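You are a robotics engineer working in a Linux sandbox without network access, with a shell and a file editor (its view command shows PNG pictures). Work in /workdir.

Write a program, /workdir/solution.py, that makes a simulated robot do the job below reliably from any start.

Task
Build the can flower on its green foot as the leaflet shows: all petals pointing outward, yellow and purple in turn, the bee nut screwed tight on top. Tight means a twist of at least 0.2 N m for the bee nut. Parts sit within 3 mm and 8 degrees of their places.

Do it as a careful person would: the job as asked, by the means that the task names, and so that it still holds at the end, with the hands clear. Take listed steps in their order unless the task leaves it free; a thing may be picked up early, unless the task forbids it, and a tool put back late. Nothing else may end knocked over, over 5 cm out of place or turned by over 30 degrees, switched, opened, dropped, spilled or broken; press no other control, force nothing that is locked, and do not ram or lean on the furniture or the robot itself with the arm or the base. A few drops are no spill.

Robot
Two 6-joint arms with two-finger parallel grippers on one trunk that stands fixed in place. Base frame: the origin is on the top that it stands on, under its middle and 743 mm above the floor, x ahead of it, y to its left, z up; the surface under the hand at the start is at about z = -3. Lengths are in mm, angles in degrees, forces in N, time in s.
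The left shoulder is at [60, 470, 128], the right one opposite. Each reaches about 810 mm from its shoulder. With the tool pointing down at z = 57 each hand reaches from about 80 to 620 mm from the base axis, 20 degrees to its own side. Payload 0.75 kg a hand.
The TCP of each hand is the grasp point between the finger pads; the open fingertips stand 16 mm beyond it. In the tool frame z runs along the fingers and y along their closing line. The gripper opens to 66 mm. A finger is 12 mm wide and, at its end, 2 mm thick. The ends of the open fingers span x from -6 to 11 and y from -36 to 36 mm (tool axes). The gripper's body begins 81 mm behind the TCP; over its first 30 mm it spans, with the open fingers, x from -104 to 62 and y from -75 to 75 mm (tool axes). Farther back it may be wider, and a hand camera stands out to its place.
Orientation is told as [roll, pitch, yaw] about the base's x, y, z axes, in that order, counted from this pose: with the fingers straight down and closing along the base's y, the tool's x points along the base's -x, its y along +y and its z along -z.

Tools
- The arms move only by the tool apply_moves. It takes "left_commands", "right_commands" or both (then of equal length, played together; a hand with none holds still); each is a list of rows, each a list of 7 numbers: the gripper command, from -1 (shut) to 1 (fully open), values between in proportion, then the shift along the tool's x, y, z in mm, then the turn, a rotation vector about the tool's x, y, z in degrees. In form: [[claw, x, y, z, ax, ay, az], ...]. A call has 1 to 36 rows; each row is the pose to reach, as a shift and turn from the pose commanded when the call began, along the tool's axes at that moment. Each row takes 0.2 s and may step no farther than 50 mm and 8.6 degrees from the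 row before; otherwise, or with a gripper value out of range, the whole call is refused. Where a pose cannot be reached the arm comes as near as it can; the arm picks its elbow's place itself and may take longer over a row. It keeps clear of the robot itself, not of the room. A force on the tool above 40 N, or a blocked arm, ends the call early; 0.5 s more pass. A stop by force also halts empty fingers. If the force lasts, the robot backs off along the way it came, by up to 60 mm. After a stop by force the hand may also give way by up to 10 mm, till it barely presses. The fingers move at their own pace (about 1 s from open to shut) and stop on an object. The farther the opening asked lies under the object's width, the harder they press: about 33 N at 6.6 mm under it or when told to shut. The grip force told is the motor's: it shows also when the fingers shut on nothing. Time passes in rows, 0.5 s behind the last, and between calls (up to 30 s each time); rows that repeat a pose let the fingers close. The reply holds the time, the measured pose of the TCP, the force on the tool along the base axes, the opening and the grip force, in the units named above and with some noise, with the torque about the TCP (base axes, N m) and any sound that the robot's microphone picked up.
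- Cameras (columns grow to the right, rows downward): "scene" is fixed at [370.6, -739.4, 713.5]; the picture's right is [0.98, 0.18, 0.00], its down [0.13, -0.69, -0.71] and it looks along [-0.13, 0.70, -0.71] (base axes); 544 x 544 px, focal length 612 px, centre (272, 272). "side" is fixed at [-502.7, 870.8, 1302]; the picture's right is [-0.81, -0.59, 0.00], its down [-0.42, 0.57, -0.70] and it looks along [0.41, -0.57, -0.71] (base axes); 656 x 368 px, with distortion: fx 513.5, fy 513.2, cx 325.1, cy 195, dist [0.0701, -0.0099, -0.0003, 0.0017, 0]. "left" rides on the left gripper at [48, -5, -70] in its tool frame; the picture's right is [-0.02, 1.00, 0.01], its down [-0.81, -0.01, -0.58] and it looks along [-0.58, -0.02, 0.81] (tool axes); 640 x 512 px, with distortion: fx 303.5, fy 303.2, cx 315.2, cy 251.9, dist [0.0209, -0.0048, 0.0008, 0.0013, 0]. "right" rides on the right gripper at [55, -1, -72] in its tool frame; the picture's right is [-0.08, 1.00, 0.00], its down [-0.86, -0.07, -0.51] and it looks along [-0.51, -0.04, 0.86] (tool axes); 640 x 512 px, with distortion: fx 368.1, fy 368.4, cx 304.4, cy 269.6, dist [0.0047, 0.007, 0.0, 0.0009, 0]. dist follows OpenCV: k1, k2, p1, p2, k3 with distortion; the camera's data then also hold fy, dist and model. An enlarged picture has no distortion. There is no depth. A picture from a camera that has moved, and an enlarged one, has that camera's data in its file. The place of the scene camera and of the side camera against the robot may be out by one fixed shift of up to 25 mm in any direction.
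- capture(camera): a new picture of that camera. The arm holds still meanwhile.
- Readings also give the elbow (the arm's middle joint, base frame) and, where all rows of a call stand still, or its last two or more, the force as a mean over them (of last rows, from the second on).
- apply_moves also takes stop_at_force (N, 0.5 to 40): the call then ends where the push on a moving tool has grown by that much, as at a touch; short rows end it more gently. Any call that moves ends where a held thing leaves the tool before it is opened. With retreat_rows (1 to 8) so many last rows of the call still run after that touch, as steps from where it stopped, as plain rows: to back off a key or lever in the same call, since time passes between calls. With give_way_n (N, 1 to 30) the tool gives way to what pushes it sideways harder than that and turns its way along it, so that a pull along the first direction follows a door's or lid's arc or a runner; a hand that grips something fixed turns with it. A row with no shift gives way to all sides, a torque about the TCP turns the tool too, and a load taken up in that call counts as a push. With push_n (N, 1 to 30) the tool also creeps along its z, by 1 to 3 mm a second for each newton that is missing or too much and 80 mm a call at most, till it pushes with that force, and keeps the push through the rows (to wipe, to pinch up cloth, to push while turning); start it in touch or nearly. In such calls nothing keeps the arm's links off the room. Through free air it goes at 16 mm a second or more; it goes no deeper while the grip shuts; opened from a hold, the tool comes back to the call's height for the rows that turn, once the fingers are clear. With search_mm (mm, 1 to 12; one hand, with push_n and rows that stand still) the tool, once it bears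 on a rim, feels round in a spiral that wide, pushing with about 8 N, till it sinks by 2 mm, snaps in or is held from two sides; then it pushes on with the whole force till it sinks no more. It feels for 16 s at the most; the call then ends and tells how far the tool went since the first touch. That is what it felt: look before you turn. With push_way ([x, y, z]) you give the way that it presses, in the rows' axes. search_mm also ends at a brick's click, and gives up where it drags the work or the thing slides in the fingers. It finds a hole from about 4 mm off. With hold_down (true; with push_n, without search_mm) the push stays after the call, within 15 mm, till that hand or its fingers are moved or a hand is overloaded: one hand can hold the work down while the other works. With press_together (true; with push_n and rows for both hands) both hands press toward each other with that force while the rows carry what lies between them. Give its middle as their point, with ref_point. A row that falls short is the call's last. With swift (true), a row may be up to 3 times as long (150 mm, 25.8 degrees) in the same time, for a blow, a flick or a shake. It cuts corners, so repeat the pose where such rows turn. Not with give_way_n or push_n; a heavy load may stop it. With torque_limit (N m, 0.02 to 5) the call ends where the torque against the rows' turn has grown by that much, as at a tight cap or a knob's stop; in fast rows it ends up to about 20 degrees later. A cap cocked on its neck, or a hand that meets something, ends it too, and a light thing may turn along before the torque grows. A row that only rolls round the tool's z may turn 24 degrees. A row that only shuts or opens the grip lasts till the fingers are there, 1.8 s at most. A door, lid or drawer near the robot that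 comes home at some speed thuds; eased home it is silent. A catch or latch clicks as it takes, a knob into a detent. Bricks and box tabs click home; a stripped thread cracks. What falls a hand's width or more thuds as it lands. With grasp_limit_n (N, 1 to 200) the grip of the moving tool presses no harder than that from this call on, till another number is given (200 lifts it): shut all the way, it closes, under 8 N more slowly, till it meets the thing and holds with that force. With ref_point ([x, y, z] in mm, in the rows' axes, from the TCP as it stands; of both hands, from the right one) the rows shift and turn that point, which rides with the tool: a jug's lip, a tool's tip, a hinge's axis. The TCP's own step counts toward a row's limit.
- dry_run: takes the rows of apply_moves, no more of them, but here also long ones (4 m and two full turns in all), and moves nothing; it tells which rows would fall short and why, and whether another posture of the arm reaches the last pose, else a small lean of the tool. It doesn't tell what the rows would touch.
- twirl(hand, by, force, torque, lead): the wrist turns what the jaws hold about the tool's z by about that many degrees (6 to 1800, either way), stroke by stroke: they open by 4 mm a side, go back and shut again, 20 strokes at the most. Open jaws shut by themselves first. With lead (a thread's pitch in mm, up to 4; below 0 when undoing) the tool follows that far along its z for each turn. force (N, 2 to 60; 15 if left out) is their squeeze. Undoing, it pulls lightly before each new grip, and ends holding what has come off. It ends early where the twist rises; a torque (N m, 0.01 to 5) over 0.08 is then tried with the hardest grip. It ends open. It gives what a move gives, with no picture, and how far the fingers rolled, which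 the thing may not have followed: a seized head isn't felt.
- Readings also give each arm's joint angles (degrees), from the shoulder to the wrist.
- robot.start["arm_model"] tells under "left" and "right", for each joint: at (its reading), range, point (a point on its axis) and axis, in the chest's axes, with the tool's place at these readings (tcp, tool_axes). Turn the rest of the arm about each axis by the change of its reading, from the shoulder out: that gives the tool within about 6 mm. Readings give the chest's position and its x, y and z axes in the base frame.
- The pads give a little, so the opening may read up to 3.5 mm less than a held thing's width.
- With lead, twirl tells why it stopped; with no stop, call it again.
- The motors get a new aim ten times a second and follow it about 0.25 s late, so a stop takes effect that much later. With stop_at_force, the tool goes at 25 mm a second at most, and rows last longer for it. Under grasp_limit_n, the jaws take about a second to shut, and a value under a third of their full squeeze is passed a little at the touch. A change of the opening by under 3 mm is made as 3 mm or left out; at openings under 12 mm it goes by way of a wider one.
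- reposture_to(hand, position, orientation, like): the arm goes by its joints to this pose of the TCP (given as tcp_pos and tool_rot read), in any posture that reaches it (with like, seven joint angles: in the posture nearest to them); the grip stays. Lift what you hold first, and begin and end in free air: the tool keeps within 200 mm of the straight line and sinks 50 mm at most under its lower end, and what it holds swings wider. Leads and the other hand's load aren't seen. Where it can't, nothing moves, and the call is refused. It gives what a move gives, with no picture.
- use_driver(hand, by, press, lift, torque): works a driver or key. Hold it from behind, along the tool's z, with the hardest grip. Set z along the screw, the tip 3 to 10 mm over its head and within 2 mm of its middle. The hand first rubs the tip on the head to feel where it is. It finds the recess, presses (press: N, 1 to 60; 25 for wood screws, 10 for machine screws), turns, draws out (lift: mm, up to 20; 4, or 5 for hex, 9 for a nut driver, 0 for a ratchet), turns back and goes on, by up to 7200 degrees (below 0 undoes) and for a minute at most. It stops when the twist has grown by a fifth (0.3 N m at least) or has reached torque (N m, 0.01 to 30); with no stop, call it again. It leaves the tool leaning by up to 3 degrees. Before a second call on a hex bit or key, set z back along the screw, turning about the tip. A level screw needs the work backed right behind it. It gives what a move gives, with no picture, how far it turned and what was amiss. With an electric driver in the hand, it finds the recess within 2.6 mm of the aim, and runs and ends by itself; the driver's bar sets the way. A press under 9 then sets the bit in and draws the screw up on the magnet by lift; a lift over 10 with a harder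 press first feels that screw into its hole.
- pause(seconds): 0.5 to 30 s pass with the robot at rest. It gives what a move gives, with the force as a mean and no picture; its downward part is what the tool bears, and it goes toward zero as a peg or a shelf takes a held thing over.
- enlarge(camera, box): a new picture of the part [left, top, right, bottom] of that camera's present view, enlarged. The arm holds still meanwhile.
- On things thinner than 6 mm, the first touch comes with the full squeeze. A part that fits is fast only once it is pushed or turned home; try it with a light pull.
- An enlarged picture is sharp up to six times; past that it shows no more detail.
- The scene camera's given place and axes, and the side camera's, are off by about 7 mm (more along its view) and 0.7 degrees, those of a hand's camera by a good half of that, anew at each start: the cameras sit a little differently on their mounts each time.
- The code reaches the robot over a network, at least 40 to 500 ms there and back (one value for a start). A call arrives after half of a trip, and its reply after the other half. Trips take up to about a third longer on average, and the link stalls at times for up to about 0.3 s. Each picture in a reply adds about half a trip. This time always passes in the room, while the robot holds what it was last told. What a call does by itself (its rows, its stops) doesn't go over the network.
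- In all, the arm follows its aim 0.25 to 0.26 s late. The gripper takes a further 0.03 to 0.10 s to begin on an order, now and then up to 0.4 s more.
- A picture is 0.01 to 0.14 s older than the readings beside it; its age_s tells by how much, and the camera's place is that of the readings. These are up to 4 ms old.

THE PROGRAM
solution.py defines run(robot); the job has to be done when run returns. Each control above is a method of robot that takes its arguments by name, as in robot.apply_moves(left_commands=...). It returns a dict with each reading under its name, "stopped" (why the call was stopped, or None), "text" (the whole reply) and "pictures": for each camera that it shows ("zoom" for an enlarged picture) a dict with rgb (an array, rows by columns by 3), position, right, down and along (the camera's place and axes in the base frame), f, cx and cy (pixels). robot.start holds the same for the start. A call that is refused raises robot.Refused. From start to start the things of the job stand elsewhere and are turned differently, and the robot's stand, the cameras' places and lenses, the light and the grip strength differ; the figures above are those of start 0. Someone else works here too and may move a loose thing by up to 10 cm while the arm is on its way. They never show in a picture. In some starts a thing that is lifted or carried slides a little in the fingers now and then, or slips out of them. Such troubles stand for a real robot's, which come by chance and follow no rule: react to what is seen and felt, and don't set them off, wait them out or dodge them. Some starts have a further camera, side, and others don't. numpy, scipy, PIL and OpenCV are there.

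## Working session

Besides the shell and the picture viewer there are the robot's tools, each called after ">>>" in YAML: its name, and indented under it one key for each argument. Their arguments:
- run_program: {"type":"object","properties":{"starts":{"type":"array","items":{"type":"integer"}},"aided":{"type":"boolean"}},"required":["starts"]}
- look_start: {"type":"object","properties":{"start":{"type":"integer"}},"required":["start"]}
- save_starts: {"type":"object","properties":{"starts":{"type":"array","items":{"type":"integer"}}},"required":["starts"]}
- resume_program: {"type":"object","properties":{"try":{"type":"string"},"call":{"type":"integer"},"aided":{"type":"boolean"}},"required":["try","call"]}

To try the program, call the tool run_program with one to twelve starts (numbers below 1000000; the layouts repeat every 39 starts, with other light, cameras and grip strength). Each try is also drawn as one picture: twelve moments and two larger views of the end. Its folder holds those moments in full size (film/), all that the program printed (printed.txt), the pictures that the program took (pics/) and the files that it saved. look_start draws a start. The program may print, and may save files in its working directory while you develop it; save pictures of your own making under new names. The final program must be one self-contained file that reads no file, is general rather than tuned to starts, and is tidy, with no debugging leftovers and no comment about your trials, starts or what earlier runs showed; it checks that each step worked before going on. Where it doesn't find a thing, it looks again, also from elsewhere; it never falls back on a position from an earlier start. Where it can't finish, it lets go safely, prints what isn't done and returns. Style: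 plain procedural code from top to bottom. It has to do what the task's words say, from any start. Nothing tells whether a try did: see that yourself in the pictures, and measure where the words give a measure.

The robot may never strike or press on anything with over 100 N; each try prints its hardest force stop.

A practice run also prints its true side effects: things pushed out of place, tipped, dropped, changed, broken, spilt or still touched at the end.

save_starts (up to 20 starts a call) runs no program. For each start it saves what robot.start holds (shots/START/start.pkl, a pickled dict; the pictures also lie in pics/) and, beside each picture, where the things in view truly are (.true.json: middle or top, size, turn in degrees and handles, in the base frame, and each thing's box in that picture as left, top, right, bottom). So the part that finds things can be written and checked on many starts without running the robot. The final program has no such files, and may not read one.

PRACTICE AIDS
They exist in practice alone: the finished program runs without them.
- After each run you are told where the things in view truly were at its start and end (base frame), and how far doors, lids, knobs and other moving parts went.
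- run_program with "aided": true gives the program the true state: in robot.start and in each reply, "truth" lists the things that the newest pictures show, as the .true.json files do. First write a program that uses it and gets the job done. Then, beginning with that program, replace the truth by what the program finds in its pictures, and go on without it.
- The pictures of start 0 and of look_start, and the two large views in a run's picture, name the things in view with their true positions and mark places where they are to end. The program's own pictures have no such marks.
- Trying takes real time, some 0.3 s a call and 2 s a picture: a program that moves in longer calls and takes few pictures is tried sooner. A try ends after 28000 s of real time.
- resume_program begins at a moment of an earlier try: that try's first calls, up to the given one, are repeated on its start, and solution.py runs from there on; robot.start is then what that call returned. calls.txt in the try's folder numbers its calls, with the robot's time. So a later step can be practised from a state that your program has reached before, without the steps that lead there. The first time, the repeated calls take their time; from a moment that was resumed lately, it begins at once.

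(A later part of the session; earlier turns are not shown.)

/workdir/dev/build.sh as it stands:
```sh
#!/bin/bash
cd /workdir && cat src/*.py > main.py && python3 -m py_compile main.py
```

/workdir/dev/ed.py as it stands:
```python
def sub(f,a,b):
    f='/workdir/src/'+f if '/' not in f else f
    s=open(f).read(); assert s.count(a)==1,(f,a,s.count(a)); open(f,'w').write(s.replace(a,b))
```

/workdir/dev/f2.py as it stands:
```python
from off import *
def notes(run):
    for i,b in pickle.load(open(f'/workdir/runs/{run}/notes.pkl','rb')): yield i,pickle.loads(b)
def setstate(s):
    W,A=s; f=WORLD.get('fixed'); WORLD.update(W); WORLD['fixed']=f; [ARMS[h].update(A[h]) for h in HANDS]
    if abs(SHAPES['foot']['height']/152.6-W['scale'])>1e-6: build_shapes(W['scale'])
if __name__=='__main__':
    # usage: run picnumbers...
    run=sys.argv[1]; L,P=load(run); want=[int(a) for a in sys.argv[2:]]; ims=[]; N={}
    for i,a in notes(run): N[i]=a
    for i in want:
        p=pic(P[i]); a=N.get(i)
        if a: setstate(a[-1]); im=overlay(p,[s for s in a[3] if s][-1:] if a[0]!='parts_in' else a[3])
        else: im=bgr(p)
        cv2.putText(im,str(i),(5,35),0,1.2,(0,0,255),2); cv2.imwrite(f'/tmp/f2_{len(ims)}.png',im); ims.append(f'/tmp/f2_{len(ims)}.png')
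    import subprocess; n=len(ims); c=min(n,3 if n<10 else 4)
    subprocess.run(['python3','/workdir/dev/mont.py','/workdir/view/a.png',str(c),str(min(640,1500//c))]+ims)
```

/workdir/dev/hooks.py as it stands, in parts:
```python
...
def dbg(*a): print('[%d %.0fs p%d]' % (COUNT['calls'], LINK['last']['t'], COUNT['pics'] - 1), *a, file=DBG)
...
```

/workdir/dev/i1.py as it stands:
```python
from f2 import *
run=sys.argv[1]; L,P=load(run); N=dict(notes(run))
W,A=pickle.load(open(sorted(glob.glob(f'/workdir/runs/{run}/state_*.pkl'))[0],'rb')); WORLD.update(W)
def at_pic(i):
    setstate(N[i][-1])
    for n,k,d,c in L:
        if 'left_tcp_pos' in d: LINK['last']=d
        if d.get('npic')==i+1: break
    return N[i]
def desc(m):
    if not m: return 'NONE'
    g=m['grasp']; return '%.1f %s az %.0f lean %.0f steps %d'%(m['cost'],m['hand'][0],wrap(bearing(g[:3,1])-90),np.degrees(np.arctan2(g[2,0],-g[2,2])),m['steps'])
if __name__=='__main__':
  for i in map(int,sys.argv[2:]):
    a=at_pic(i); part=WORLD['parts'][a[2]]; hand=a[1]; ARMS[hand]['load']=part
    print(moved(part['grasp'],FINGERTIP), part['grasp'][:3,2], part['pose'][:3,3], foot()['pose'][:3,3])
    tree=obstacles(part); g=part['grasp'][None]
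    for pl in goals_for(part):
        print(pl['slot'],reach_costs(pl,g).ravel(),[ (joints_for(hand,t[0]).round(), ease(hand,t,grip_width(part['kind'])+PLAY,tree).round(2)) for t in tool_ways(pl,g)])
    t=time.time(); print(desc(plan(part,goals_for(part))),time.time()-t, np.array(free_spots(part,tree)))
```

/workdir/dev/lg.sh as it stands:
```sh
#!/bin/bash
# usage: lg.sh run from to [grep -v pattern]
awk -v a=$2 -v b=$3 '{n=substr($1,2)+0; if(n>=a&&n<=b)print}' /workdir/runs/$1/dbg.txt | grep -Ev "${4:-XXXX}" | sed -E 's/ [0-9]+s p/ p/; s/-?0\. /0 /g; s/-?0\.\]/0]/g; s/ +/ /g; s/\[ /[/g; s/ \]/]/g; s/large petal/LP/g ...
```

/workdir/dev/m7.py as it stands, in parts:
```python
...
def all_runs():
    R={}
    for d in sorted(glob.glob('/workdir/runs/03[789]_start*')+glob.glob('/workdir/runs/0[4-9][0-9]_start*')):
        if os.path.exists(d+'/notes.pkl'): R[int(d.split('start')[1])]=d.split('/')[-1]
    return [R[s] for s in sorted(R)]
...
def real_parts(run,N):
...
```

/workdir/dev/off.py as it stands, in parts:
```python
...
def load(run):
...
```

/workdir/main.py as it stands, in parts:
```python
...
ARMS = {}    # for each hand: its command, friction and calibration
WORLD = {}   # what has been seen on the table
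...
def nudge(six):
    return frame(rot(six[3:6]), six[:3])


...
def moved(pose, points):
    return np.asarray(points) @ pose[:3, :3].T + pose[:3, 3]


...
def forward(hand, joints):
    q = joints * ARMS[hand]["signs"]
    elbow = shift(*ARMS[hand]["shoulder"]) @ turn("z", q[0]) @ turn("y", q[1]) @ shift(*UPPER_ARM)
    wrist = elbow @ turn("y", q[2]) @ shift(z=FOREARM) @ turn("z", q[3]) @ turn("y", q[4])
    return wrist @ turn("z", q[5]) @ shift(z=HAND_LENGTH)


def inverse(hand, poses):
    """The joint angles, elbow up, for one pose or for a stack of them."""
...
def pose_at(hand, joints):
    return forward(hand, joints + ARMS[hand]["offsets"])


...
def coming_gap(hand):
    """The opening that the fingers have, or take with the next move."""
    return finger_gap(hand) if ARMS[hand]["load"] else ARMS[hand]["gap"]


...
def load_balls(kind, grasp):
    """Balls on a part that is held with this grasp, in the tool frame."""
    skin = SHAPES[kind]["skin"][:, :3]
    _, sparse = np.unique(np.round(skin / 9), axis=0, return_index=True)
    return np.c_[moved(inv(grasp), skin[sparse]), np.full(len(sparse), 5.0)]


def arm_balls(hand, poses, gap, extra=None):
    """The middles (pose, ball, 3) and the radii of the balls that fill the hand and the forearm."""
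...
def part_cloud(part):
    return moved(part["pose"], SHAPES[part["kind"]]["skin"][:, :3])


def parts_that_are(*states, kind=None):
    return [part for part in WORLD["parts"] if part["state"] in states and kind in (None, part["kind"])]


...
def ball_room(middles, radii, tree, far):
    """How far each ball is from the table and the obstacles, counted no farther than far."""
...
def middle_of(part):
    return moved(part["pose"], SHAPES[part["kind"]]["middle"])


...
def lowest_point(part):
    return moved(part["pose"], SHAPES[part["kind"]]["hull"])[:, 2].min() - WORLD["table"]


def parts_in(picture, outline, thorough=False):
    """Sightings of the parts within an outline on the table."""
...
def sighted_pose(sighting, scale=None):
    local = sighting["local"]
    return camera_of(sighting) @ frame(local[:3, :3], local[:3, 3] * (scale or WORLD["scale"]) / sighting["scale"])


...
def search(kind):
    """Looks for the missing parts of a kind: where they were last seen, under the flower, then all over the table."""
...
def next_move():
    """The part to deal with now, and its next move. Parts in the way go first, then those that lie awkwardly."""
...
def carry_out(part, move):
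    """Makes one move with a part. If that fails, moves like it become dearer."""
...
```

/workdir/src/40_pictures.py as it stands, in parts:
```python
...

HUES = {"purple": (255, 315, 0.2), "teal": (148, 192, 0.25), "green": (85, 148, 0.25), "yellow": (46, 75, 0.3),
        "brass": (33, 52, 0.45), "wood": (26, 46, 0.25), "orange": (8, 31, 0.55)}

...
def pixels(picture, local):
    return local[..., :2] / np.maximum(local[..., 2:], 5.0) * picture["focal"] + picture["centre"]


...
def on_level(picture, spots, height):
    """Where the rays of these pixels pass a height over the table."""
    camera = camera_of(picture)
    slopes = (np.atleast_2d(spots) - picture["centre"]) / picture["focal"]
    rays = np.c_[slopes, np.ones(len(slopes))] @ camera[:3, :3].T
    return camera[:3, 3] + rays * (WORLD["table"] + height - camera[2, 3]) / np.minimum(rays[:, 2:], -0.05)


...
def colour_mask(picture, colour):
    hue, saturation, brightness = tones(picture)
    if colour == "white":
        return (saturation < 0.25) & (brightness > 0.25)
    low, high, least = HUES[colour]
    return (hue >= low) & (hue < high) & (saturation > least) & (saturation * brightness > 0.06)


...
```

View /workdir/view/a.png

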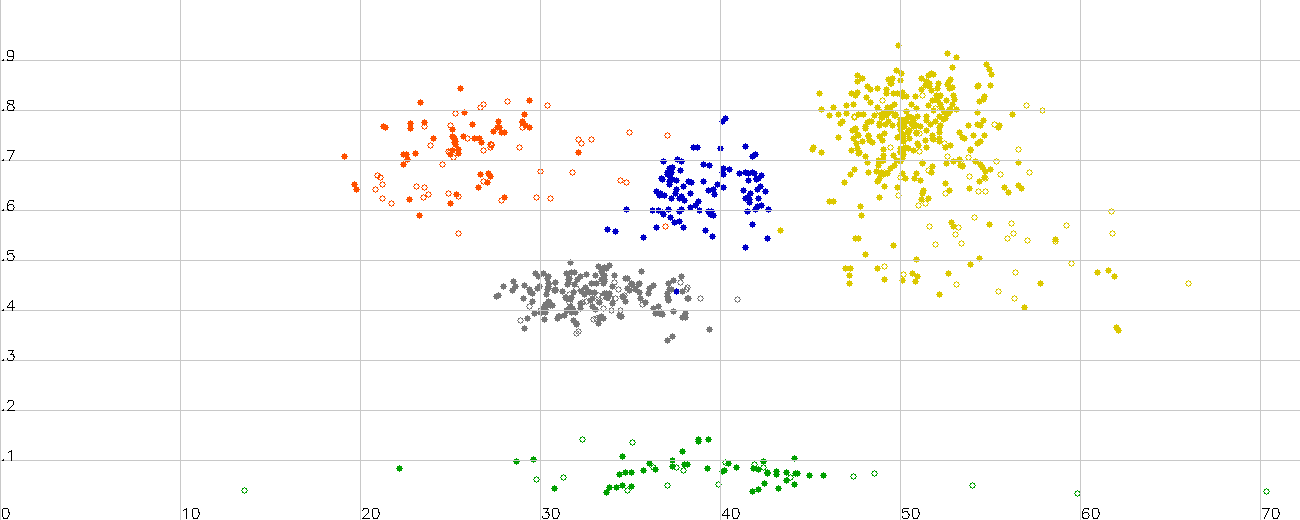

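```bash
cd /workdir/dev; export OMP_NUM_THREADS=1; cat > /tmp/e.py <<'E'
from ed import sub
sub('40_pictures.py','''HUES = {"purple": (255, 315, 0.2), "teal": (148, 192, 0.25), "green": (85, 148, 0.25), "yellow": (46, 75, 0.3),
        "brass": (33, 52, 0.45), "wood": (26, 46, 0.25), "orange": (8, 31, 0.55)}''','''HUES = {"purple": (255, 315, 0.2), "teal": (146, 192, 0.25), "green": (85, 146, 0.2), "yellow": (42, 72, 0.3),
        "brass": (30, 50, 0.44), "wood": (22, 46, 0.25), "orange": (8, 34, 0.5)}''')
sub('40_pictures.py','''    low, high, least = HUES[colour]
''','''    low, high, least = HUES[colour]
    high = high + 8 * (picture["rgb"][..., 0] > 245)  # too much light shifts warm colours toward yellow
''')
E
python3 - < /tmp/e.py; cd ..; dev/build.sh; cd dev; cat > m9.py <<'E'
from m7 import *
out={}
for run in all_runs()[int(sys.argv[1])::2]:
    L,P=load(run); N=dict(notes(run)); real=real_parts(run,N); WORLD.update(parts=[],surveyed=False); old=[]; new=[]; t=time.process_time()
    for i in sorted(N):
        a=N[i]
        if a[0]!='parts_in' or a[-1][0]['surveyed']: continue
        p=pic(P[i]); W=a[-1][0]; A=a[-1][1][p['hand']]
        cam=forward(p['hand'],p['joints']+A['offsets'])@A['mount']
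        outline=on_level(p,pixels(p,moved(inv(cam),a[1])),8)
        old+=[dict(s,pose=sighted_pose(s),pic=i) for s in a[3]]; new+=[dict(s,pic=i) for s in parts_in(p,outline)]
    for S in (old,new):
        for s in S:
            s['real']=[j for j,r in enumerate(real) if r['kind']==s['kind'] and r['colour']==s['colour'] and norm(middle_of(r)-middle_of(s))<15]; s['low']=lowest_point(s); s['mid']=middle_of(s)
    out[run]=(real,old,new,time.process_time()-t)
pickle.dump(out,open(f'surv{sys.argv[1]}.pkl','wb'))
E
cat > m10.py <<'E'
import pickle,numpy as np
O={**pickle.load(open('surv0.pkl','rb')),**pickle.load(open('surv1.pkl','rb'))}
def short(s): return (s['kind'].replace('large petal','LP').replace('small petal','SP')+s['colour'][0])
for run in sorted(O,key=lambda r:int(r.split('start')[1])):
    real,old,new,t=O[run]
    few=[(short(r),n) for j,r in enumerate(real) for n in [sum(j in s['real'] for s in new)] if n<2]
    print(run[1:].replace('_start',':'),len(real),sum(bool(s['real']) for s in old),sum(bool(s['real']) for s in new),round(t),*['%s:%d'%f for f in few],'|',*['%s p%d %.2f %.0f(%d,%d)'%(short(s),s['pic'],s['score'],s['low'],*s['mid'][:2]) for s in new if not s['real']])
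E
time (python3 m9.py 0 & python3 m9.py 1; wait); python3 m10.py
```

```text
37:0 21 70 63 20 LPy:1 | LPy p80 0.64 -0(162,123)
38:2 21 68 63 19 LPp:1 spacerw:1 |
37:3 21 70 66 25 beadg:1 beadg:1 | domeo p149 0.57 13(727,-113)
37:4 21 78 75 20 SPt:1 beadg:1 |
37:5 21 83 65 21 footg:1 | SPt p4 0.63 16(171,212)
37:6 21 85 67 21 |
38:7 21 64 61 17 beadg:1 beadg:1 SPt:1 |
38:8 21 63 55 18 SPt:1 SPt:1 large discw:1 LPp:1 |
38:9 21 69 60 19 footg:0 beadg:1 beadg:1 SPt:0 | footg p3 0.89 -2(348,-6) footg p37 0.95 -1(348,-6) LPy p68 0.67 -2(410,49) footg p70 0.91 -1(348,-4) footg p108 0.95 -1(347,-5)
38:10 21 69 59 20 SPt:1 |
38:11 21 67 61 18 | LPy p2 0.65 -6(339,-43)
39:12 21 69 60 20 SPt:1 beadg:1 | spacerw p149 0.55 -0(119,-144)
39:13 20 75 65 22 SPt:0 | beeb p37 0.71 4(335,350)
39:14 21 82 78 19 | LPp p2 0.62 9(434,-57)
41:15 21 83 73 20 SPt:1 |
39:16 21 84 77 23 | beeb p38 0.77 16(498,370)
39:17 21 77 67 23 |
39:18 21 71 62 24 footg:0 SPt:1 | footg p41 0.93 -1(351,18) footg p90 0.89 -2(353,16) footg p135 0.96 -1(350,19)
39:19 21 88 73 20 SPt:0 | SPt p41 0.74 10(235,365)
39:20 21 66 63 16 SPt:1 | SPt p71 0.68 9(269,389)
41:21 21 75 63 20 SPt:1 |
41:22 21 75 74 19 |
41:23 20 66 59 19 LPy:0 | LPy p2 0.64 6(313,-45) LPy p80 0.92 1(410,-269) LPy p83 0.93 -0(192,-356) LPy p91 0.88 1(410,-269) LPy p98 0.83 2(192,-356) LPy p137 0.88 1(410,-269)
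41:26 21 76 72 29 beadg:1 | LPp p5 0.71 10(168,-42) domeo p145 0.64 10(752,-66)
41:27 21 85 77 24 | LPy p76 0.63 -7(374,40)
41:28 21 76 71 26 beadg:1 |
37:29 21 72 68 20 footg:0 | footg p1 0.94 -0(387,-4) footg p49 0.92 -0(384,-6) LPy p78 0.66 2(441,49) footg p117 0.88 -1(385,-6)
41:38 21 71 57 23 beadg:1 SPt:1 |
real	5m5.503s
user	9m53.540s
sys	0m3.207s
```

```bash
cd /workdir/dev; python3 - <<'E'
import pickle,numpy as np
O={**pickle.load(open('surv0.pkl','rb')),**pickle.load(open('surv1.pkl','rb'))}
S=[s for o in O.values() for s in o[2] if s['real']]
for k in sorted({s['kind'] for s in S}):
    best=[max([s['score'] for s in o[2] if j in s['real']],default=1) for o in O.values() for j,r in enumerate(o[0]) if r['kind']==k]
    print(k,np.percentile([s['score'] for s in S if s['kind']==k],[2,10,25,50]).round(2),np.sort(best)[:3].round(2))
print([(r[-2:],s['kind'],round(s['score'],2),s['mid'][:2].round().tolist()) for r,o in O.items() for s in o[1] if not s['real'] and s['score']<.75 and r[-2:] in('26','23')])
E
cd ..; dev/lg.sh 041_start15 390 410 'settle|dip|push';  dev/lg.sh 041_start15 505 530 'settle|dip|push'; dev/lg.sh 041_start15 575 590 'push'; dev/lg.sh 041_start27 335 350 'settle|dip|push'; dev/lg.sh 041_start38 398 412 'push'; dev/lg.sh 041_start26 478 490 'settle|push'
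```

```text
bead [0.72 0.74 0.76 0.8 ] [0.73 0.73 0.75]
bee [0.62 0.67 0.7  0.74] [0.7  0.73 0.74]
dome [0.65 0.73 0.77 0.8 ] [0.76 0.78 0.79]
foot [0.81 0.82 0.88 0.92] [0.91 0.92 0.93]
large disc [0.71 0.87 0.88 0.9 ] [0.72 0.87 0.88]
large petal [0.73 0.81 0.85 0.88] [0.8  0.82 0.83]
leaves [0.64 0.68 0.73 0.77] [0.76 0.76 0.77]
small disc [0.68 0.83 0.87 0.9 ] [0.72 0.87 0.87]
small petal [0.73 0.82 0.85 0.88] [0.81 0.82 0.82]
spacer [0.7  0.76 0.81 0.85] [0.79 0.8  0.8 ]
[('23', 'large petal', np.float64(0.57), [306.0, -33.0]), ('26', 'bee', np.float64(0.56), [290.0, -276.0]), ('26', 'bee', np.float64(0.56), [288.0, -281.0]), ('26', 'dome', np.float64(0.6), [752.0, -66.0]), ('26', 'bee', np.float64(0.56), [291.0, -286.0])]
[392 p206] look_at LP T [0.81/1.00] [1.3 1.5 1.1] [-1.1 0.1 -0.1]
[401 p207] in_hand T [0.87/0.84] gap 6.4 [0.1 0 -0.4] [-0.4 -0.5 0.7]
[401 p207] MOVE LP purple held [129. -164. 8.] tilt 175 2.0 l az -90 lean 126 steps 1 [150 110 77.]
[401 p207] STEP-SETBACK there is no free way
[401 p207] MOVE LP purple held [129. -164. 8.] tilt 175 2.3 l az -90 lean 126 steps 1 [150 0 77.]
[403 p208] in_hand T [0.85/0.83, 0.82/0.82] gap 6.4 [0 0 0.1] [0 0 -0.1]
[405 p209] look_at LP T [0.92/1.00] [-1.1 -1.4 -1.6] [0.4 -0.1 -0.1]
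[508 p236] look_at LP T [0.77/0.96] [0 0.4 0.1] [-0.4 -0.1 -0.1]
[508 p236] MOVE LP purple loose [48. -148. 6.] tilt 23 0.0 r az 0 lean -0 steps 1 0
[510 p237] look_at LP T [0.77/1.00] [0.4 0.3 -1.1] [0.8 0.1 0]
[518 p238] in_hand T [0.84/0.42, 0.84/0.42] gap 9.9 [0.1 0.2 0] [-0.4 0 -0.2]
[518 p238] MOVE LP purple held [49. -147. 5.] tilt 23 0.0 r az -0 lean -0 steps 1 0
[518 p238] STEP-SETBACK there is no free way
[518 p238] MOVE LP purple held [49. -147. 5.] tilt 23 2.5 r az -0 lean -0 steps 1 0
[518 p238] STEP-SETBACK there is no free way
[518 p238] MOVE LP purple held [49. -147. 5.] tilt 23 5.0 r az -0 lean -0 steps 1 0
[518 p238] STEP-SETBACK there is no free way
[518 p238] MOVE LP purple held [49. -147. 5.] tilt 23 7.5 r az -0 lean -0 steps 1 0
[518 p238] STEP-SETBACK there is no free way
[520 p239] in_hand T [0.84/0.42, 0.86/0.42] gap 9.9 [-0.1 0 0.1] [0.3 -0.1 0]
[525 p239] SET_ASIDE right None calls 7
[525 p239] MOVE LP purple loose [105. -119. 7.] tilt 22 0.0 r az -180 lean -0 steps 1 0
[527 p240] look_at LP T [0.90/1.00] [0.8 -0.2 -1.3] [-0.1 -0.2 -0.1]
[576 p257] in_hand T [0.96/0.83] gap 17.2 [-0.1 -0.1 0] [0.1 0 0]
[588 p257] settle the arm does not settle 11 [-1.3 0.2 0.1] [1. -0.9 -0.2]
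[588 p257] STEP-SETBACK the arm does not settle
[588 p257] MOVE spacer white held [161. 213. -3.] tilt 0 0.0 l az 0 lean 25 steps 1 
[590 p258] look_at large disc T [0.92/0.53] [0.8 -0.3 -0.2] [0 0 -0.3]
[336 p190] look_at large disc T [0.94/0.90] [0.5 0.1 -0.8] [0 0 0]
[336 p190] MOVE LP purple loose [133. 94. 6.] tilt 175 4.4 l az 90 lean -145 steps 1 [150 110 77.]
[339 p191] look_at LP T [0.90/1.00] [0.1 -0.9 0.6] [-1.5 0.3 -0.2]
[347 p192] in_hand T [0.93/0.35] gap 6.4 [0.2 -0.1 -0.3] [0.1 0.1 -0.2]
[347 p192] MOVE LP purple held [133. 93. 7.] tilt 174 3.1 l az 90 lean -145 steps 1 [260 -220 77.]
[347 p192] STEP-SETBACK there is no free way
[347 p192] MOVE LP purple held [133. 93. 7.] tilt 174 5.6 l az 90 lean -145 steps 1 [260 -220 77.]
[347 p192] STEP-SETBACK there is no free way
[347 p192] MOVE LP purple held [133. 93. 7.] tilt 174 7.1 l az 90 lean -145 steps 1 [260 220 77.]
[349 p193] in_hand T [0.93/0.35] gap 6.4 [0.2 -0.1 -0.4] [-0.4 -0.5 0.1]
[398 p216] in_hand T [0.90/0.42] gap 9.9 [-0.1 0 0.3] [0 -0.2 0.1]
[399 p217] past 0.94/0.61 [-0.1 0.1 0.3]
[411 p217] settle the arm does not settle 11 [0.6 -0.1 -0.4] [0.9 0.7 -0.3]
[411 p217] STEP-SETBACK the arm does not settle
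[411 p217] MOVE LP purple held [446. 184. 0] tilt 22 2.5 l az 2 lean 0 steps 1 2
[478 p250] past 0.85/0.30 [0.3 0.5 0.5]
[488 p251] in_hand T [0.93/0.54] gap 10.2 [0 0 0] [0 -0.1 0.1]
[489 p251] STEP-SETBACK the way is out of reach
[489 p251] MOVE LP purple loose [176. -78. 7.] tilt 23 0.0 l az 165 lean -0 steps 1 5
```

```bash
cd /workdir/dev; export OMP_NUM_THREADS=1; cat > m11.py <<'E'
from i1 import *
import main
for i in map(int,sys.argv[2:]):
    a=at_pic(i); hand=a[1]; part=WORLD['parts'][a[2]]; ARMS[hand]['load']=part
    part,m=next_move()
    class Stop(Exception): pass
    def fo(h,path,*a,**k): print('follow',h,len(path)); raise Stop
    main.follow=fo; R=[]; rr=route_room
    def spy(h,stops,tree): r=rr(h,stops,tree); R.append((r,h,stops,tree)); return r
    main.route_room=spy; t=time.time()
    try: carry_out(part,m)
    except (Setback,Stop) as e: print(i,e,len(R),round(time.time()-t,1))
    r,h,stops,tree=max(R,key=lambda x:x[0]); print(round(r,1),h,np.array(stops).round())
    for q in (stops[0],stops[-1]):
        ld=ARMS[h]['load']; mm,ra=arm_balls(h,pose_at(h,q)[None],coming_gap(h),load_balls(ld['kind'],ld['grasp']) if ld else None); e=ball_room(mm,ra,tree,24.)[0]; print(' end',e.min().round(1),e.argmin(),mm[0,e.argmin()].round())
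    path=np.vstack([np.linspace(a,b,20) for a,b in zip(stops,stops[1:])]); mm,ra=arm_balls(h,np.array([pose_at(h,q) for q in path]),coming_gap(h)); e=ball_room(mm,ra,tree,24.); k=np.unravel_index(e.argmin(),e.shape); print(' worst',k,e.min().round(1),mm[k].round())
E
python3 m11.py 041_start15 207 238; python3 m11.py 041_start27 192; python3 m11.py 041_start26 571
```

```text
207 there is no free way 87 0.9
-28.6 left [[  73.   41.   80.   73.   36. -104.]
 [  73.   33.   80.   73.   36. -104.]
 [  73.   -8.  105.   73.   36. -104.]
 [ 107.  -41.  162.  -86.   61.  -68.]
 [ 107.   -0.  140.  -86.   61.  -68.]
 [ 107.    8.  140.  -86.   61.  -68.]]
 end 15.7 113 [ 183. -193.   18.]
 end 18.4 68 [ 43. 238.  60.]
 worst (np.int64(59), np.int64(68)) -10.6 [ 74. 338. 131.]
238 there is no free way 83 1.4
-15.4 right [[105.  -2. 135. -30.  40. -99.]
 [105. -24. 135. -30.  40. -99.]
 [ 51.  19.  45.   1.  95.  48.]
 [ 51.  41.  45.   1.  95.  48.]]
 end 14.7 113 [   7. -191.   17.]
 end 19.0 74 [388. -45. 127.]
 worst (np.int64(27), np.int64(68)) 2.4 [ 44. -60. 354.]
follow left 16
192  15 0.1
0.2 left [[  72.   38.   77.   13.  100.    9.]
 [  72.   25.   77.   13.  100.    9.]
 [ 108.   11.  147. -110.   75.  137.]
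 [ 108.   17.  147. -110.   75.  137.]]
 end 15.9 108 [88. 62. 18.]
 end 24.0 0 [144. 110.  75.]
 worst (np.int64(0), np.int64(0)) 24.0 [131.  89.  30.]
571 there is no free way 87 0.9
-13.7 right [[  41.   43.   60.   -0.   75. -132.]
 [  41.   18.   85.   -0.   75. -132.]
 [  78.    6.  106.   -0.   66.  -85.]
 [  78.   31.   81.   -0.   66.  -85.]]
 end 15.0 73 [ 470. -114.   17.]
 end 11.0 50 [194.  24.  97.]
 worst (np.int64(52), np.int64(68)) -0.0 [ 71. -14. 184.]
```

```bash
cd /workdir; dev/lg.sh 041_start22 370 500 'settle|dip|push|past'; dev/lg.sh 041_start28 925 990 'settle|push' | tail -42
```

```text
[372 p193] look_at LP T [0.85/1.00] [-0.1 -0.7 -0.9] [-3.1 1.4 0.7]
[383 p194] in_hand T [0.80/0.84, 0.83/0.83] gap 0.0 [-0.8 0.3 0] [-0.4 -1.4 0.2]
[383 p194] MOVE LP purple held [322. -270 5.] tilt 92 2.0 r az 90 lean -113 steps 1 [150 -110 81.]
[385 p195] in_hand T [0.83/0.84, 0.69/0.86] gap 0.0 [0 0 0.1] [0 -0.3 0]
[387 p195] STEP-SETBACK the LP cannot be handed over there
[387 p195] MOVE LP purple held [148. -111. 82.] tilt 68 2.0 r az 90 lean -113 steps 1 [150 -110 81.]
[390 p196] in_hand T [0.81/0.85, 0.81/0.85] gap 0.0 [0 0.1 -0.8] [-0.2 -0.2 0.4]
[392 p197] look_at LP T [0.88/0.86] [-0.9 -0.4 -0.3] [-0.5 -0.6 0.5]
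[400 p198] in_hand T [0.91/0.71] gap 10.1 [0.3 -0.3 0.3] [-0.2 0.1 0.4]
[400 p198] MOVE LP purple held [148. -112. 82.] tilt 68 3.9 l az 165 lean 8 steps 1 1
[403 p199] look_at large disc T [0.93/0.83] [0.3 0.1 -0.9] [-0.3 0 -0.1]
[405 p200] in_hand T [0.88/0.71] gap 10.1 [-0.1 0 0] [0.2 -0.2 0]
[412 p202] in_hand T [0.92/0.72] gap 10.1 [0 0 0] [0 -0.1 0]
[417 p203] look_at LP T [0.94/0.92] [1.6 -0.4 -0.5] [-1.1 1.6 0.3]
[417 p203] MOVE LP purple loose [155. -105. 9.] tilt 23 1.2 r az 30 lean 16 steps 1 3
[420 p204] look_at LP T [0.80/0.88] [0.4 -0.7 0] [0.8 0.5 -0.1]
[428 p205] in_hand T [0.87/0.47] gap 10.1 [0.4 0.2 0.3] [-1.2 -1.6 -1.5]
[428 p205] MOVE LP purple held [156. -106. 9.] tilt 24 0.0 r az 29 lean 18 steps 1 3
[430 p206] look_at large disc T [0.94/0.74] [1.1 -1.5 -0.4] [-2. 0.3 -2.7]
[432 p207] in_hand T [0.83/0.47, 0.83/0.47] gap 10.1 [-0.1 -0.1 0.3] [0.5 -0.3 0.1]
[437 p209] in_hand T [0.85/0.41, 0.86/0.41] gap 10.1 [-0.3 0 0.4] [0.1 -0.1 0.1]
[441 p210] look_at LP T [0.85/0.87] [0.3 0.5 0.1] [0.7 1.8 -0.1]
[441 p210] MOVE LP purple loose [161. -227. 10] tilt 23 1.6 r az -30 lean 16 steps 1 5
[443 p211] look_at LP T [0.84/0.90] [0.4 -1.1 -1.7] [0.9 -0.4 0]
[450 p212] in_hand T [0.89/0.40] gap 10.1 [-0.9 -0.1 1.2] [-0.3 -1.3 -0.2]
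[450 p212] MOVE LP purple held [162. -228. 8.] tilt 23 0.0 r az -30 lean 17 steps 1 5
[452 p213] look_at large disc T [0.96/0.70] [0.1 0.3 0.5] [0.1 -1.5 -0.5]
[454 p214] in_hand T [0.88/0.41] gap 10.1 [-0.3 0.1 0.3] [0 -0.4 0]
[461 p216] in_hand T [0.90/0.42] gap 10.1 [1. 0.1 -1.2] [-0.2 1.6 0.1]
[466 p217] look_at LP T [0.92/0.92] [0.8 0.8 -1.6] [-0.2 2.4 -0.1]
[466 p217] MOVE LP yellow loose [184. -41. 10] tilt 22 0.0 l az 0 lean -0 steps 1 4
[469 p218] look_at LP False [None, None, None, 0.55/0.75] [0 0 0] [0 0 0]
[471 p219] look_at LP False [None, None, None, None] [0 0 0] [0 0 0]
[473 p220] look_at LP False [None, None, None, 0.66/1.00] [0 0 0] [0 0 0]
[473 p220] STEP-SETBACK the LP is not where it was
[477 p222] parts_in [202. -65. 9.] 43 [(LP, yellow, 0.78)] 0.3
[480 p225] parts_in [192. 115. 9.] 16 [(bee, brass, 0.74)] 0.1
[482 p227] SEARCH LP T calls 9
[482 p227] MOVE LP yellow loose [182. -59. 4.] tilt 92 3.1 r az 90 lean 65 steps 1 4
[485 p228] look_at LP T [0.76/1.00] [2.1 -1.1 1.5] [-2.1 1.4 2.6]
[496 p229] in_hand T [0.88/0.37] gap 0.0 [-1.1 0.2 0.3] [-0.1 -0.4 0.1]
[496 p229] MOVE LP yellow held [184. -60 5.] tilt 89 0.0 r az 91 lean 65 steps 1 4
[498 p230] look_at large disc T [0.96/0.64] [0.5 0.6 0.2] [2.5 1.5 1.4]
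[500 p231] in_hand T [0.92/0.37] gap 0.0 [-0.1 0 0] [0 0 0]
[940 p377] screw 0 T -0.05 [0 0 0] Fz 16.2 gap 19.2 rise 1.5
[941 p377] screw 0 T -0.12 [0.1 0 -0.1] Fz 18.3 gap 19.2 rise 1.5
[942 p377] screw 0 T -0.11 [-0.1 0.2 -0.1] Fz 18.0 gap 19.2 rise 1.5
[943 p377] screw 0 T -0.05 [0 0.1 -0.1] Fz 28.4 gap 19.2 rise 1.5
[944 p377] screw 6 T 0.01 [-0.5 1.2 -0.2] Fz 19.6 gap 18.6 rise 1.5
[945 p377] screw 12 T 0.13 [-0.7 1.5 -0.2] Fz 22.0 gap 17.8 rise 1.5
[946 p377] screw 18 T 0.2 [-0.7 1.3 -0.2] Fz 17.9 gap 17.6 rise 1.5
[947 p377] screw 24 T 0.3 [-0.8 0.9 -0.2] Fz 18.5 gap 17.6 rise 1.5
[948 p377] screw 30 T 0.33 [-0.9 1.1 -0.3] Fz 25.5 gap 17.6 rise 1.5
[949 p377] screw 36 T 0.28 [-1.2 0.7 -0.3] Fz 27.6 gap 17.6 rise 1.5
[950 p377] screw 42 T 0.41 [-1.3 0.8 -0.2] Fz 18.4 gap 17.6 rise 1.5
[951 p377] screw 48 T 0.37 [1.8 3.2 -0.3] Fz 26.4 gap 17.6 rise 1.5
[952 p377] screw 54 T 0.34 [5.3 5.8 -0.2] Fz 21.8 gap 17.6 rise 1.5
[953 p377] screw 60 T 0.31 [6.8 6.3 -0.2] Fz 19.0 gap 17.6 rise 1.5
[954 p377] screw 66 T 0.18 [5.7 5.9 0] Fz 18.4 gap 16.5 rise 1.5
[955 p377] screw 72 T 0.36 [7.4 6.9 -0.1] Fz 19.1 gap 16.5 rise 1.5
[956 p377] screw 78 T 0.62 [8.5 7.8 -0.2] Fz 18.5 gap 16.5 rise 1.5
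[958 p377] INSPECT
[960 p378] look_at small disc False [None, None] [0 0 0] [0 0 0]
[962 p379] look_at small disc False [None, None] [0 0 0] [0 0 0]
[964 p380] look_at small disc False [None, None] [0 0 0] [0 0 0]
[967 p382] look_at small disc False [None, None] [0 0 0] [0 0 0]
[968 p383] look_at small disc False [None, None] [0 0 0] [0 0 0]
[969 p384] look_at small disc False [None, None] [0 0 0] [0 0 0]
[972 p386] look_at small disc False [None, None] [0 0 0] [0 0 0]
[973 p387] look_at small disc False [None, None] [0 0 0] [0 0 0]
[973 p387] FIND_FLOWER left False calls 9
[973 p387] INSPECT the flower is not seen
[973 p387] STEP-SETBACK the flower is not seen
[973 p387] INSPECT
[975 p388] look_at small disc False [None, None] [0 0 0] [0 0 0]
[977 p389] look_at small disc False [None, None] [0 0 0] [0 0 0]
[979 p390] look_at small disc False [None, None] [0 0 0] [0 0 0]
[982 p392] look_at small disc T [0.79/0.27] [0.6 3.5 0.4] [-0.1 0.3 -1.9]
[982 p392] FIND_FLOWER left T calls 3
[982 p392] INSPECT the flower has been moved
[982 p392] STEP-SETBACK the flower has been moved
[982 p392] INSPECT
[984 p393] look_at small disc T [0.99/0.20] [0.6 0.2 0] [0.1 -0.3 1.]
[986 p394] look_at SP T [0.85/1.00] [0.3 -0.4 0.7] [-0.5 0.3 -1.5]
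[988 p395] look_at SP T [0.88/1.00] [0 0.3 0.8] [0.2 0.1 -0.8]
[990 p396] look_at SP T [0.90/1.00] [-0.7 0.2 1.] [0.6 0 -1.2]
```

```bash
cd /workdir; ls runs/041_start28 | grep -v state; ls -d runs/03[0-5]*; python3 - <<'E'
import pickle,glob
for f in sorted(glob.glob('/workdir/runs/0[23]*/log.pkl')):
    L=pickle.load(open(f,'rb'))
    T=[t for e in L if len(e)>2 and isinstance(e[2],dict) for t in (e[2].get('truth') or []) if isinstance(t,dict) and 'bee' in t.get('name','')]
    if T: print(f,T[-1])
E
cd dev; cat > m12.py <<'E'
from i1 import *
at_pic(int(sys.argv[2])); a,b=map(int,sys.argv[3:5]); part=min(parts_that_are('loose'),key=lambda p:norm(p['pose'][:2,3]-list(map(float,sys.argv[5:7])))); tree=cKDTree(part_cloud(part))
for c in range(a,b):
    n,k,d,cm=L[c]
    if n!='apply_moves': continue
    h='left' if 'left_commands' in k else 'right'; poses=np.array([L[c-1][3][h]@nudge(np.array(r[1:])) for r in k[h+'_commands']])
    poses=np.array([pose_at(h,q) for q in inverse(h,poses)]); m,r=arm_balls(h,poses,40.); e=tree.query(m)[0]-r; i=np.unravel_index(e.argmin(),e.shape)
    if e.min()<30: print(c,h,len(poses),i,e.min().round(1),m[i].round())
E
python3 m12.py 041_start22 192 200 468 184 -41
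```

```text
calls.txt
dbg.txt
film
film.png
log.pkl
notes.pkl
pics
printed.txt
solution.py
runs/030_start22
runs/031_start22
runs/032_start22
runs/033_start22
runs/034_start22
runs/035_start0
runs/035_start1
runs/035_start22
runs/035_start29
208 left 5 (np.int64(3), np.int64(5)) 12.6 [219. -12.  12.]
211 left 3 (np.int64(1), np.int64(5)) 13.1 [222. -19.  19.]
213 left 4 (np.int64(0), np.int64(4)) 16.1 [223. -16.  21.]
214 left 2 (np.int64(0), np.int64(5)) 9.5 [222. -16.  13.]
217 left 10 (np.int64(7), np.int64(3)) 22.4 [189. -23.  39.]
219 left 3 (np.int64(1), np.int64(3)) 17.0 [192. -22.  31.]
220 left 2 (np.int64(0), np.int64(3)) 14.6 [187. -23.  28.]
221 left 2 (np.int64(0), np.int64(3)) 20.7 [193. -23.  36.]
222 left 4 (np.int64(0), np.int64(3)) 20.9 [195. -24.  36.]
346 left 2 (np.int64(0), np.int64(59)) 27.7 [171. -19.  64.]
348 left 2 (np.int64(0), np.int64(59)) 27.0 [170. -18.  62.]
394 left 4 (np.int64(2), np.int64(42)) 27.4 [179. -44.  62.]
```

```bash
cd /workdir; python3 - <<'E'
import glob,re
for f in sorted(glob.glob('/workdir/runs/03[89]_*/dbg.txt')+glob.glob('/workdir/runs/041_*/dbg.txt')):
    Ls=[l for l in open(f) if ' screw ' in l]
    i=[j for j,l in enumerate(Ls) if ' screw 6 T' in l]
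    if not i: continue
    S=Ls[i[0]:]; T=[float(re.search(r' T (\S+)',l).group(1)) for l in S if ' screw 0 ' not in l]
    print(f.split('/')[3][1:].replace('_start',':'),len(i),' '.join('%d'%(100*t) for t in T),'|',re.sub(r' +',' ',re.search(r'\[[^\]]*\] Fz.*',S[-1]).group(0)))
E
python3 - <<'E'
import pickle
L=pickle.load(open('/workdir/runs/041_start28/log.pkl','rb'))
print(L[943][2]['text'][:420]); print(L[943][2].keys())
E
ls runs/041_start28/state_9*; dev/lg.sh 041_start28 915 940 'XXX' | tail -16
```

```text
38:10 1 40 44 | [ 0.2 -0.4 -0.3] Fz 22.1 gap 17.6 rise 1.5
38:11 1 42 | [ 0.1 0. -0.3] Fz 26.6 gap 17.7 rise 1.0
38:2 1 33 26 11 25 33 42 | [ 2.2 2.3 -0. ] Fz 25.0 gap 17.1 rise 1.1
t: 1102.4
left_tcp_pos: [340.5, 61.0, 162.6]
left_tool_rot: [2.1, -0.2, 109.1]
left_ft_force: [4.3, -7.3, 28.4]
left_ft_torque: [0.05, -0.29, -0.05]
left_finger_gap: 19.2
left_gripper_force: 33.2
left_joint angles: [54.8, 29.2, 0.0, 60.6, 2.0, 90.9, 163.8]
left_elbow: [173.9, 308.0, 360.9]
right_tcp_pos: [290.4, -502.7, 295.0]
right_tool_rot: [0.0, -9.0, -8.1]
right_ft_force: [5.6, 0.5, 3.7]
right_ft_torque: [0.05, -
dict_keys(['stopped', 'text', 't', 'left_tcp_pos', 'left_tool_rot', 'left_ft_force', 'left_ft_torque', 'left_finger_gap', 'left_gripper_force', 'left_joint angles', 'left_elbow', 'right_tcp_pos', 'right_tool_rot', 'right_ft_force', 'right_ft_torque', 'right_finger_gap', 'right_gripper_force', 'right_joint angles', 'right_elbow', "left joints allow a turn about the tool's z of", 'chest position', 'chest axes'])
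runs/041_start28/state_933.pkl
runs/041_start28/state_958.pkl
runs/041_start28/state_973.pkl
runs/041_start28/state_982.pkl
runs/041_start28/state_998.pkl
[917 p375] screw 70 T 0.0 [-1.3 0.3 -0.2] Fz 0.7 gap 24.0 rise 2.8
[918 p375] screw 150 T 0.03 [-1.2 1.9 -0.3] Fz 3.8 gap 24.0 rise 2.8
[919 p375] screw 210 T 0.05 [0.5 2.2 -0.6] Fz 2.9 gap 24.0 rise 2.8
[920 p375] screw 270 T 0.05 [1.2 1.6 -0.9] Fz 3.2 gap 24.0 rise 2.8
[921 p375] screw 330 T 0.02 [0.9 0.4 -1.2] Fz 2.6 gap 24.0 rise 2.8
[923 p375] screw 0 T 0.0 [1. 0.4 -0.5] Fz -1.1 gap 35.9 rise 2.8
[924 p376] look_at bee T [0.83/1.00] [0.2 -0.1 -1.1] [0 0 0]
[926 p376] settle 0.7 1 [1.1 1. -0.5] [-0.1 0.4 -0.6]
[928 p376] screw 70 T 0.02 [-0.6 -0.1 -0.1] Fz 1.2 gap 24.0 rise 1.7
[929 p376] screw 150 T 0.04 [-0.5 0.5 -0.6] Fz -0.8 gap 24.0 rise 1.7
[930 p376] screw 210 T 0.13 [0.2 0.9 -0.6] Fz 3.0 gap 24.0 rise 1.7
[932 p376] screw 0 T 0.0 [0.9 0.7 0.1] Fz 2.7 gap 35.9 rise 1.7
[933 p377] look_at bee T [0.81/1.00] [0.3 0.2 -0.2] [0 0 0]
[935 p377] settle 0.7 1 [1.1 0.4 -0.1] [0.5 0.1 -0.1]
[938 p377] dip push 6.0 [0 0 2.7]
[940 p377] screw 0 T -0.05 [0 0 0] Fz 16.2 gap 19.2 rise 1.5Traceback (most recent call last):
  File "<stdin>", line 6, in <module>
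ValueError: could not convert string to float: 'stopped'
```

```bash
cd /workdir; cat > dev/tq.py <<'E'
import glob,re,sys
for f in sorted(sum([glob.glob(f'/workdir/runs/{r}_*/dbg.txt') for r in sys.argv[1:]],[])):
    Ls=[l for l in open(f) if ' screw ' in l and 'stopped' not in l]
    i=[j for j,l in enumerate(Ls) if ' screw 6 T' in l]
    if not i: continue
    S=Ls[i[0]:]; T=[float(re.search(r' T (\S+)',l).group(1)) for l in S if ' screw 0 ' not in l]
    print(f.split('/')[3][1:].replace('_start',':'),len(i),' '.join('%d'%(100*t) for t in T),'|',re.sub(r' +',' ',re.search(r'\[[^\]]*\] Fz.*',S[-1]).group(0)))
E
python3 dev/tq.py 038 039 041 | tail -n +4
```

```text
38:8 1 12 26 33 41 50 | [ 1.2 1.8 -0.8] Fz 20.5 gap 16.5 rise 0.9
38:9 1 5 17 9 10 27 31 33 41 28 52 | [-0.5 0.6 -0. ] Fz 21.4 gap 16.5 rise 1.2
39:12 1 47 | [-0.4 -0.2 -0.1] Fz 17.0 gap 16.8 rise 0.5
39:14 1 24 23 37 41 45 | [ 0.7 0.5 -0.1] Fz 27.0 gap 16.5 rise 0.9
39:15 1 31 39 44 | [ 0.4 -0.4 -0.3] Fz 28.0 gap 16.4 rise 1.4
39:16 1 18 16 36 52 | [-0.6 1.6 0.3] Fz 26.3 gap 16.7 rise 0.8
39:17 1 42 | [ 0.2 -0. -0.2] Fz 14.7 gap 16.0 rise 1.1
39:18 1 43 | [ 0.5 0.3 -0.4] Fz 18.1 gap 15.8 rise 1.3
39:19 1 24 31 34 40 52 | [ 0.5 1.4 -0.4] Fz 30.1 gap 16.5 rise 0.9
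39:20 1 1 1 -3 38 45 | [-0.1 -1. -0.5] Fz 15.8 gap 16.5 rise 1.5
41:21 1 41 60 | [ 0.1 0.4 -0.5] Fz 30.9 gap 16.8 rise 0.9
41:22 1 26 15 18 33 43 | [-0.6 0.6 -0.2] Fz 19.4 gap 16.8 rise 1.3
41:26 1 10 -2 34 36 46 | [ 2.9 -0.1 0.1] Fz 18.1 gap 16.2 rise 0.6
41:27 1 36 44 | [ 0.1 -0.2 -0.4] Fz 18.2 gap 15.9 rise 0.9
41:28 1 1 13 20 30 33 28 41 37 34 31 18 36 62 | [ 8.5 7.8 -0.2] Fz 18.5 gap 16.5 rise 1.5
41:38 1 31 37 47 | [-0.1 0.7 -0.6] Fz 22.7 gap 17.4 rise 1.2
```

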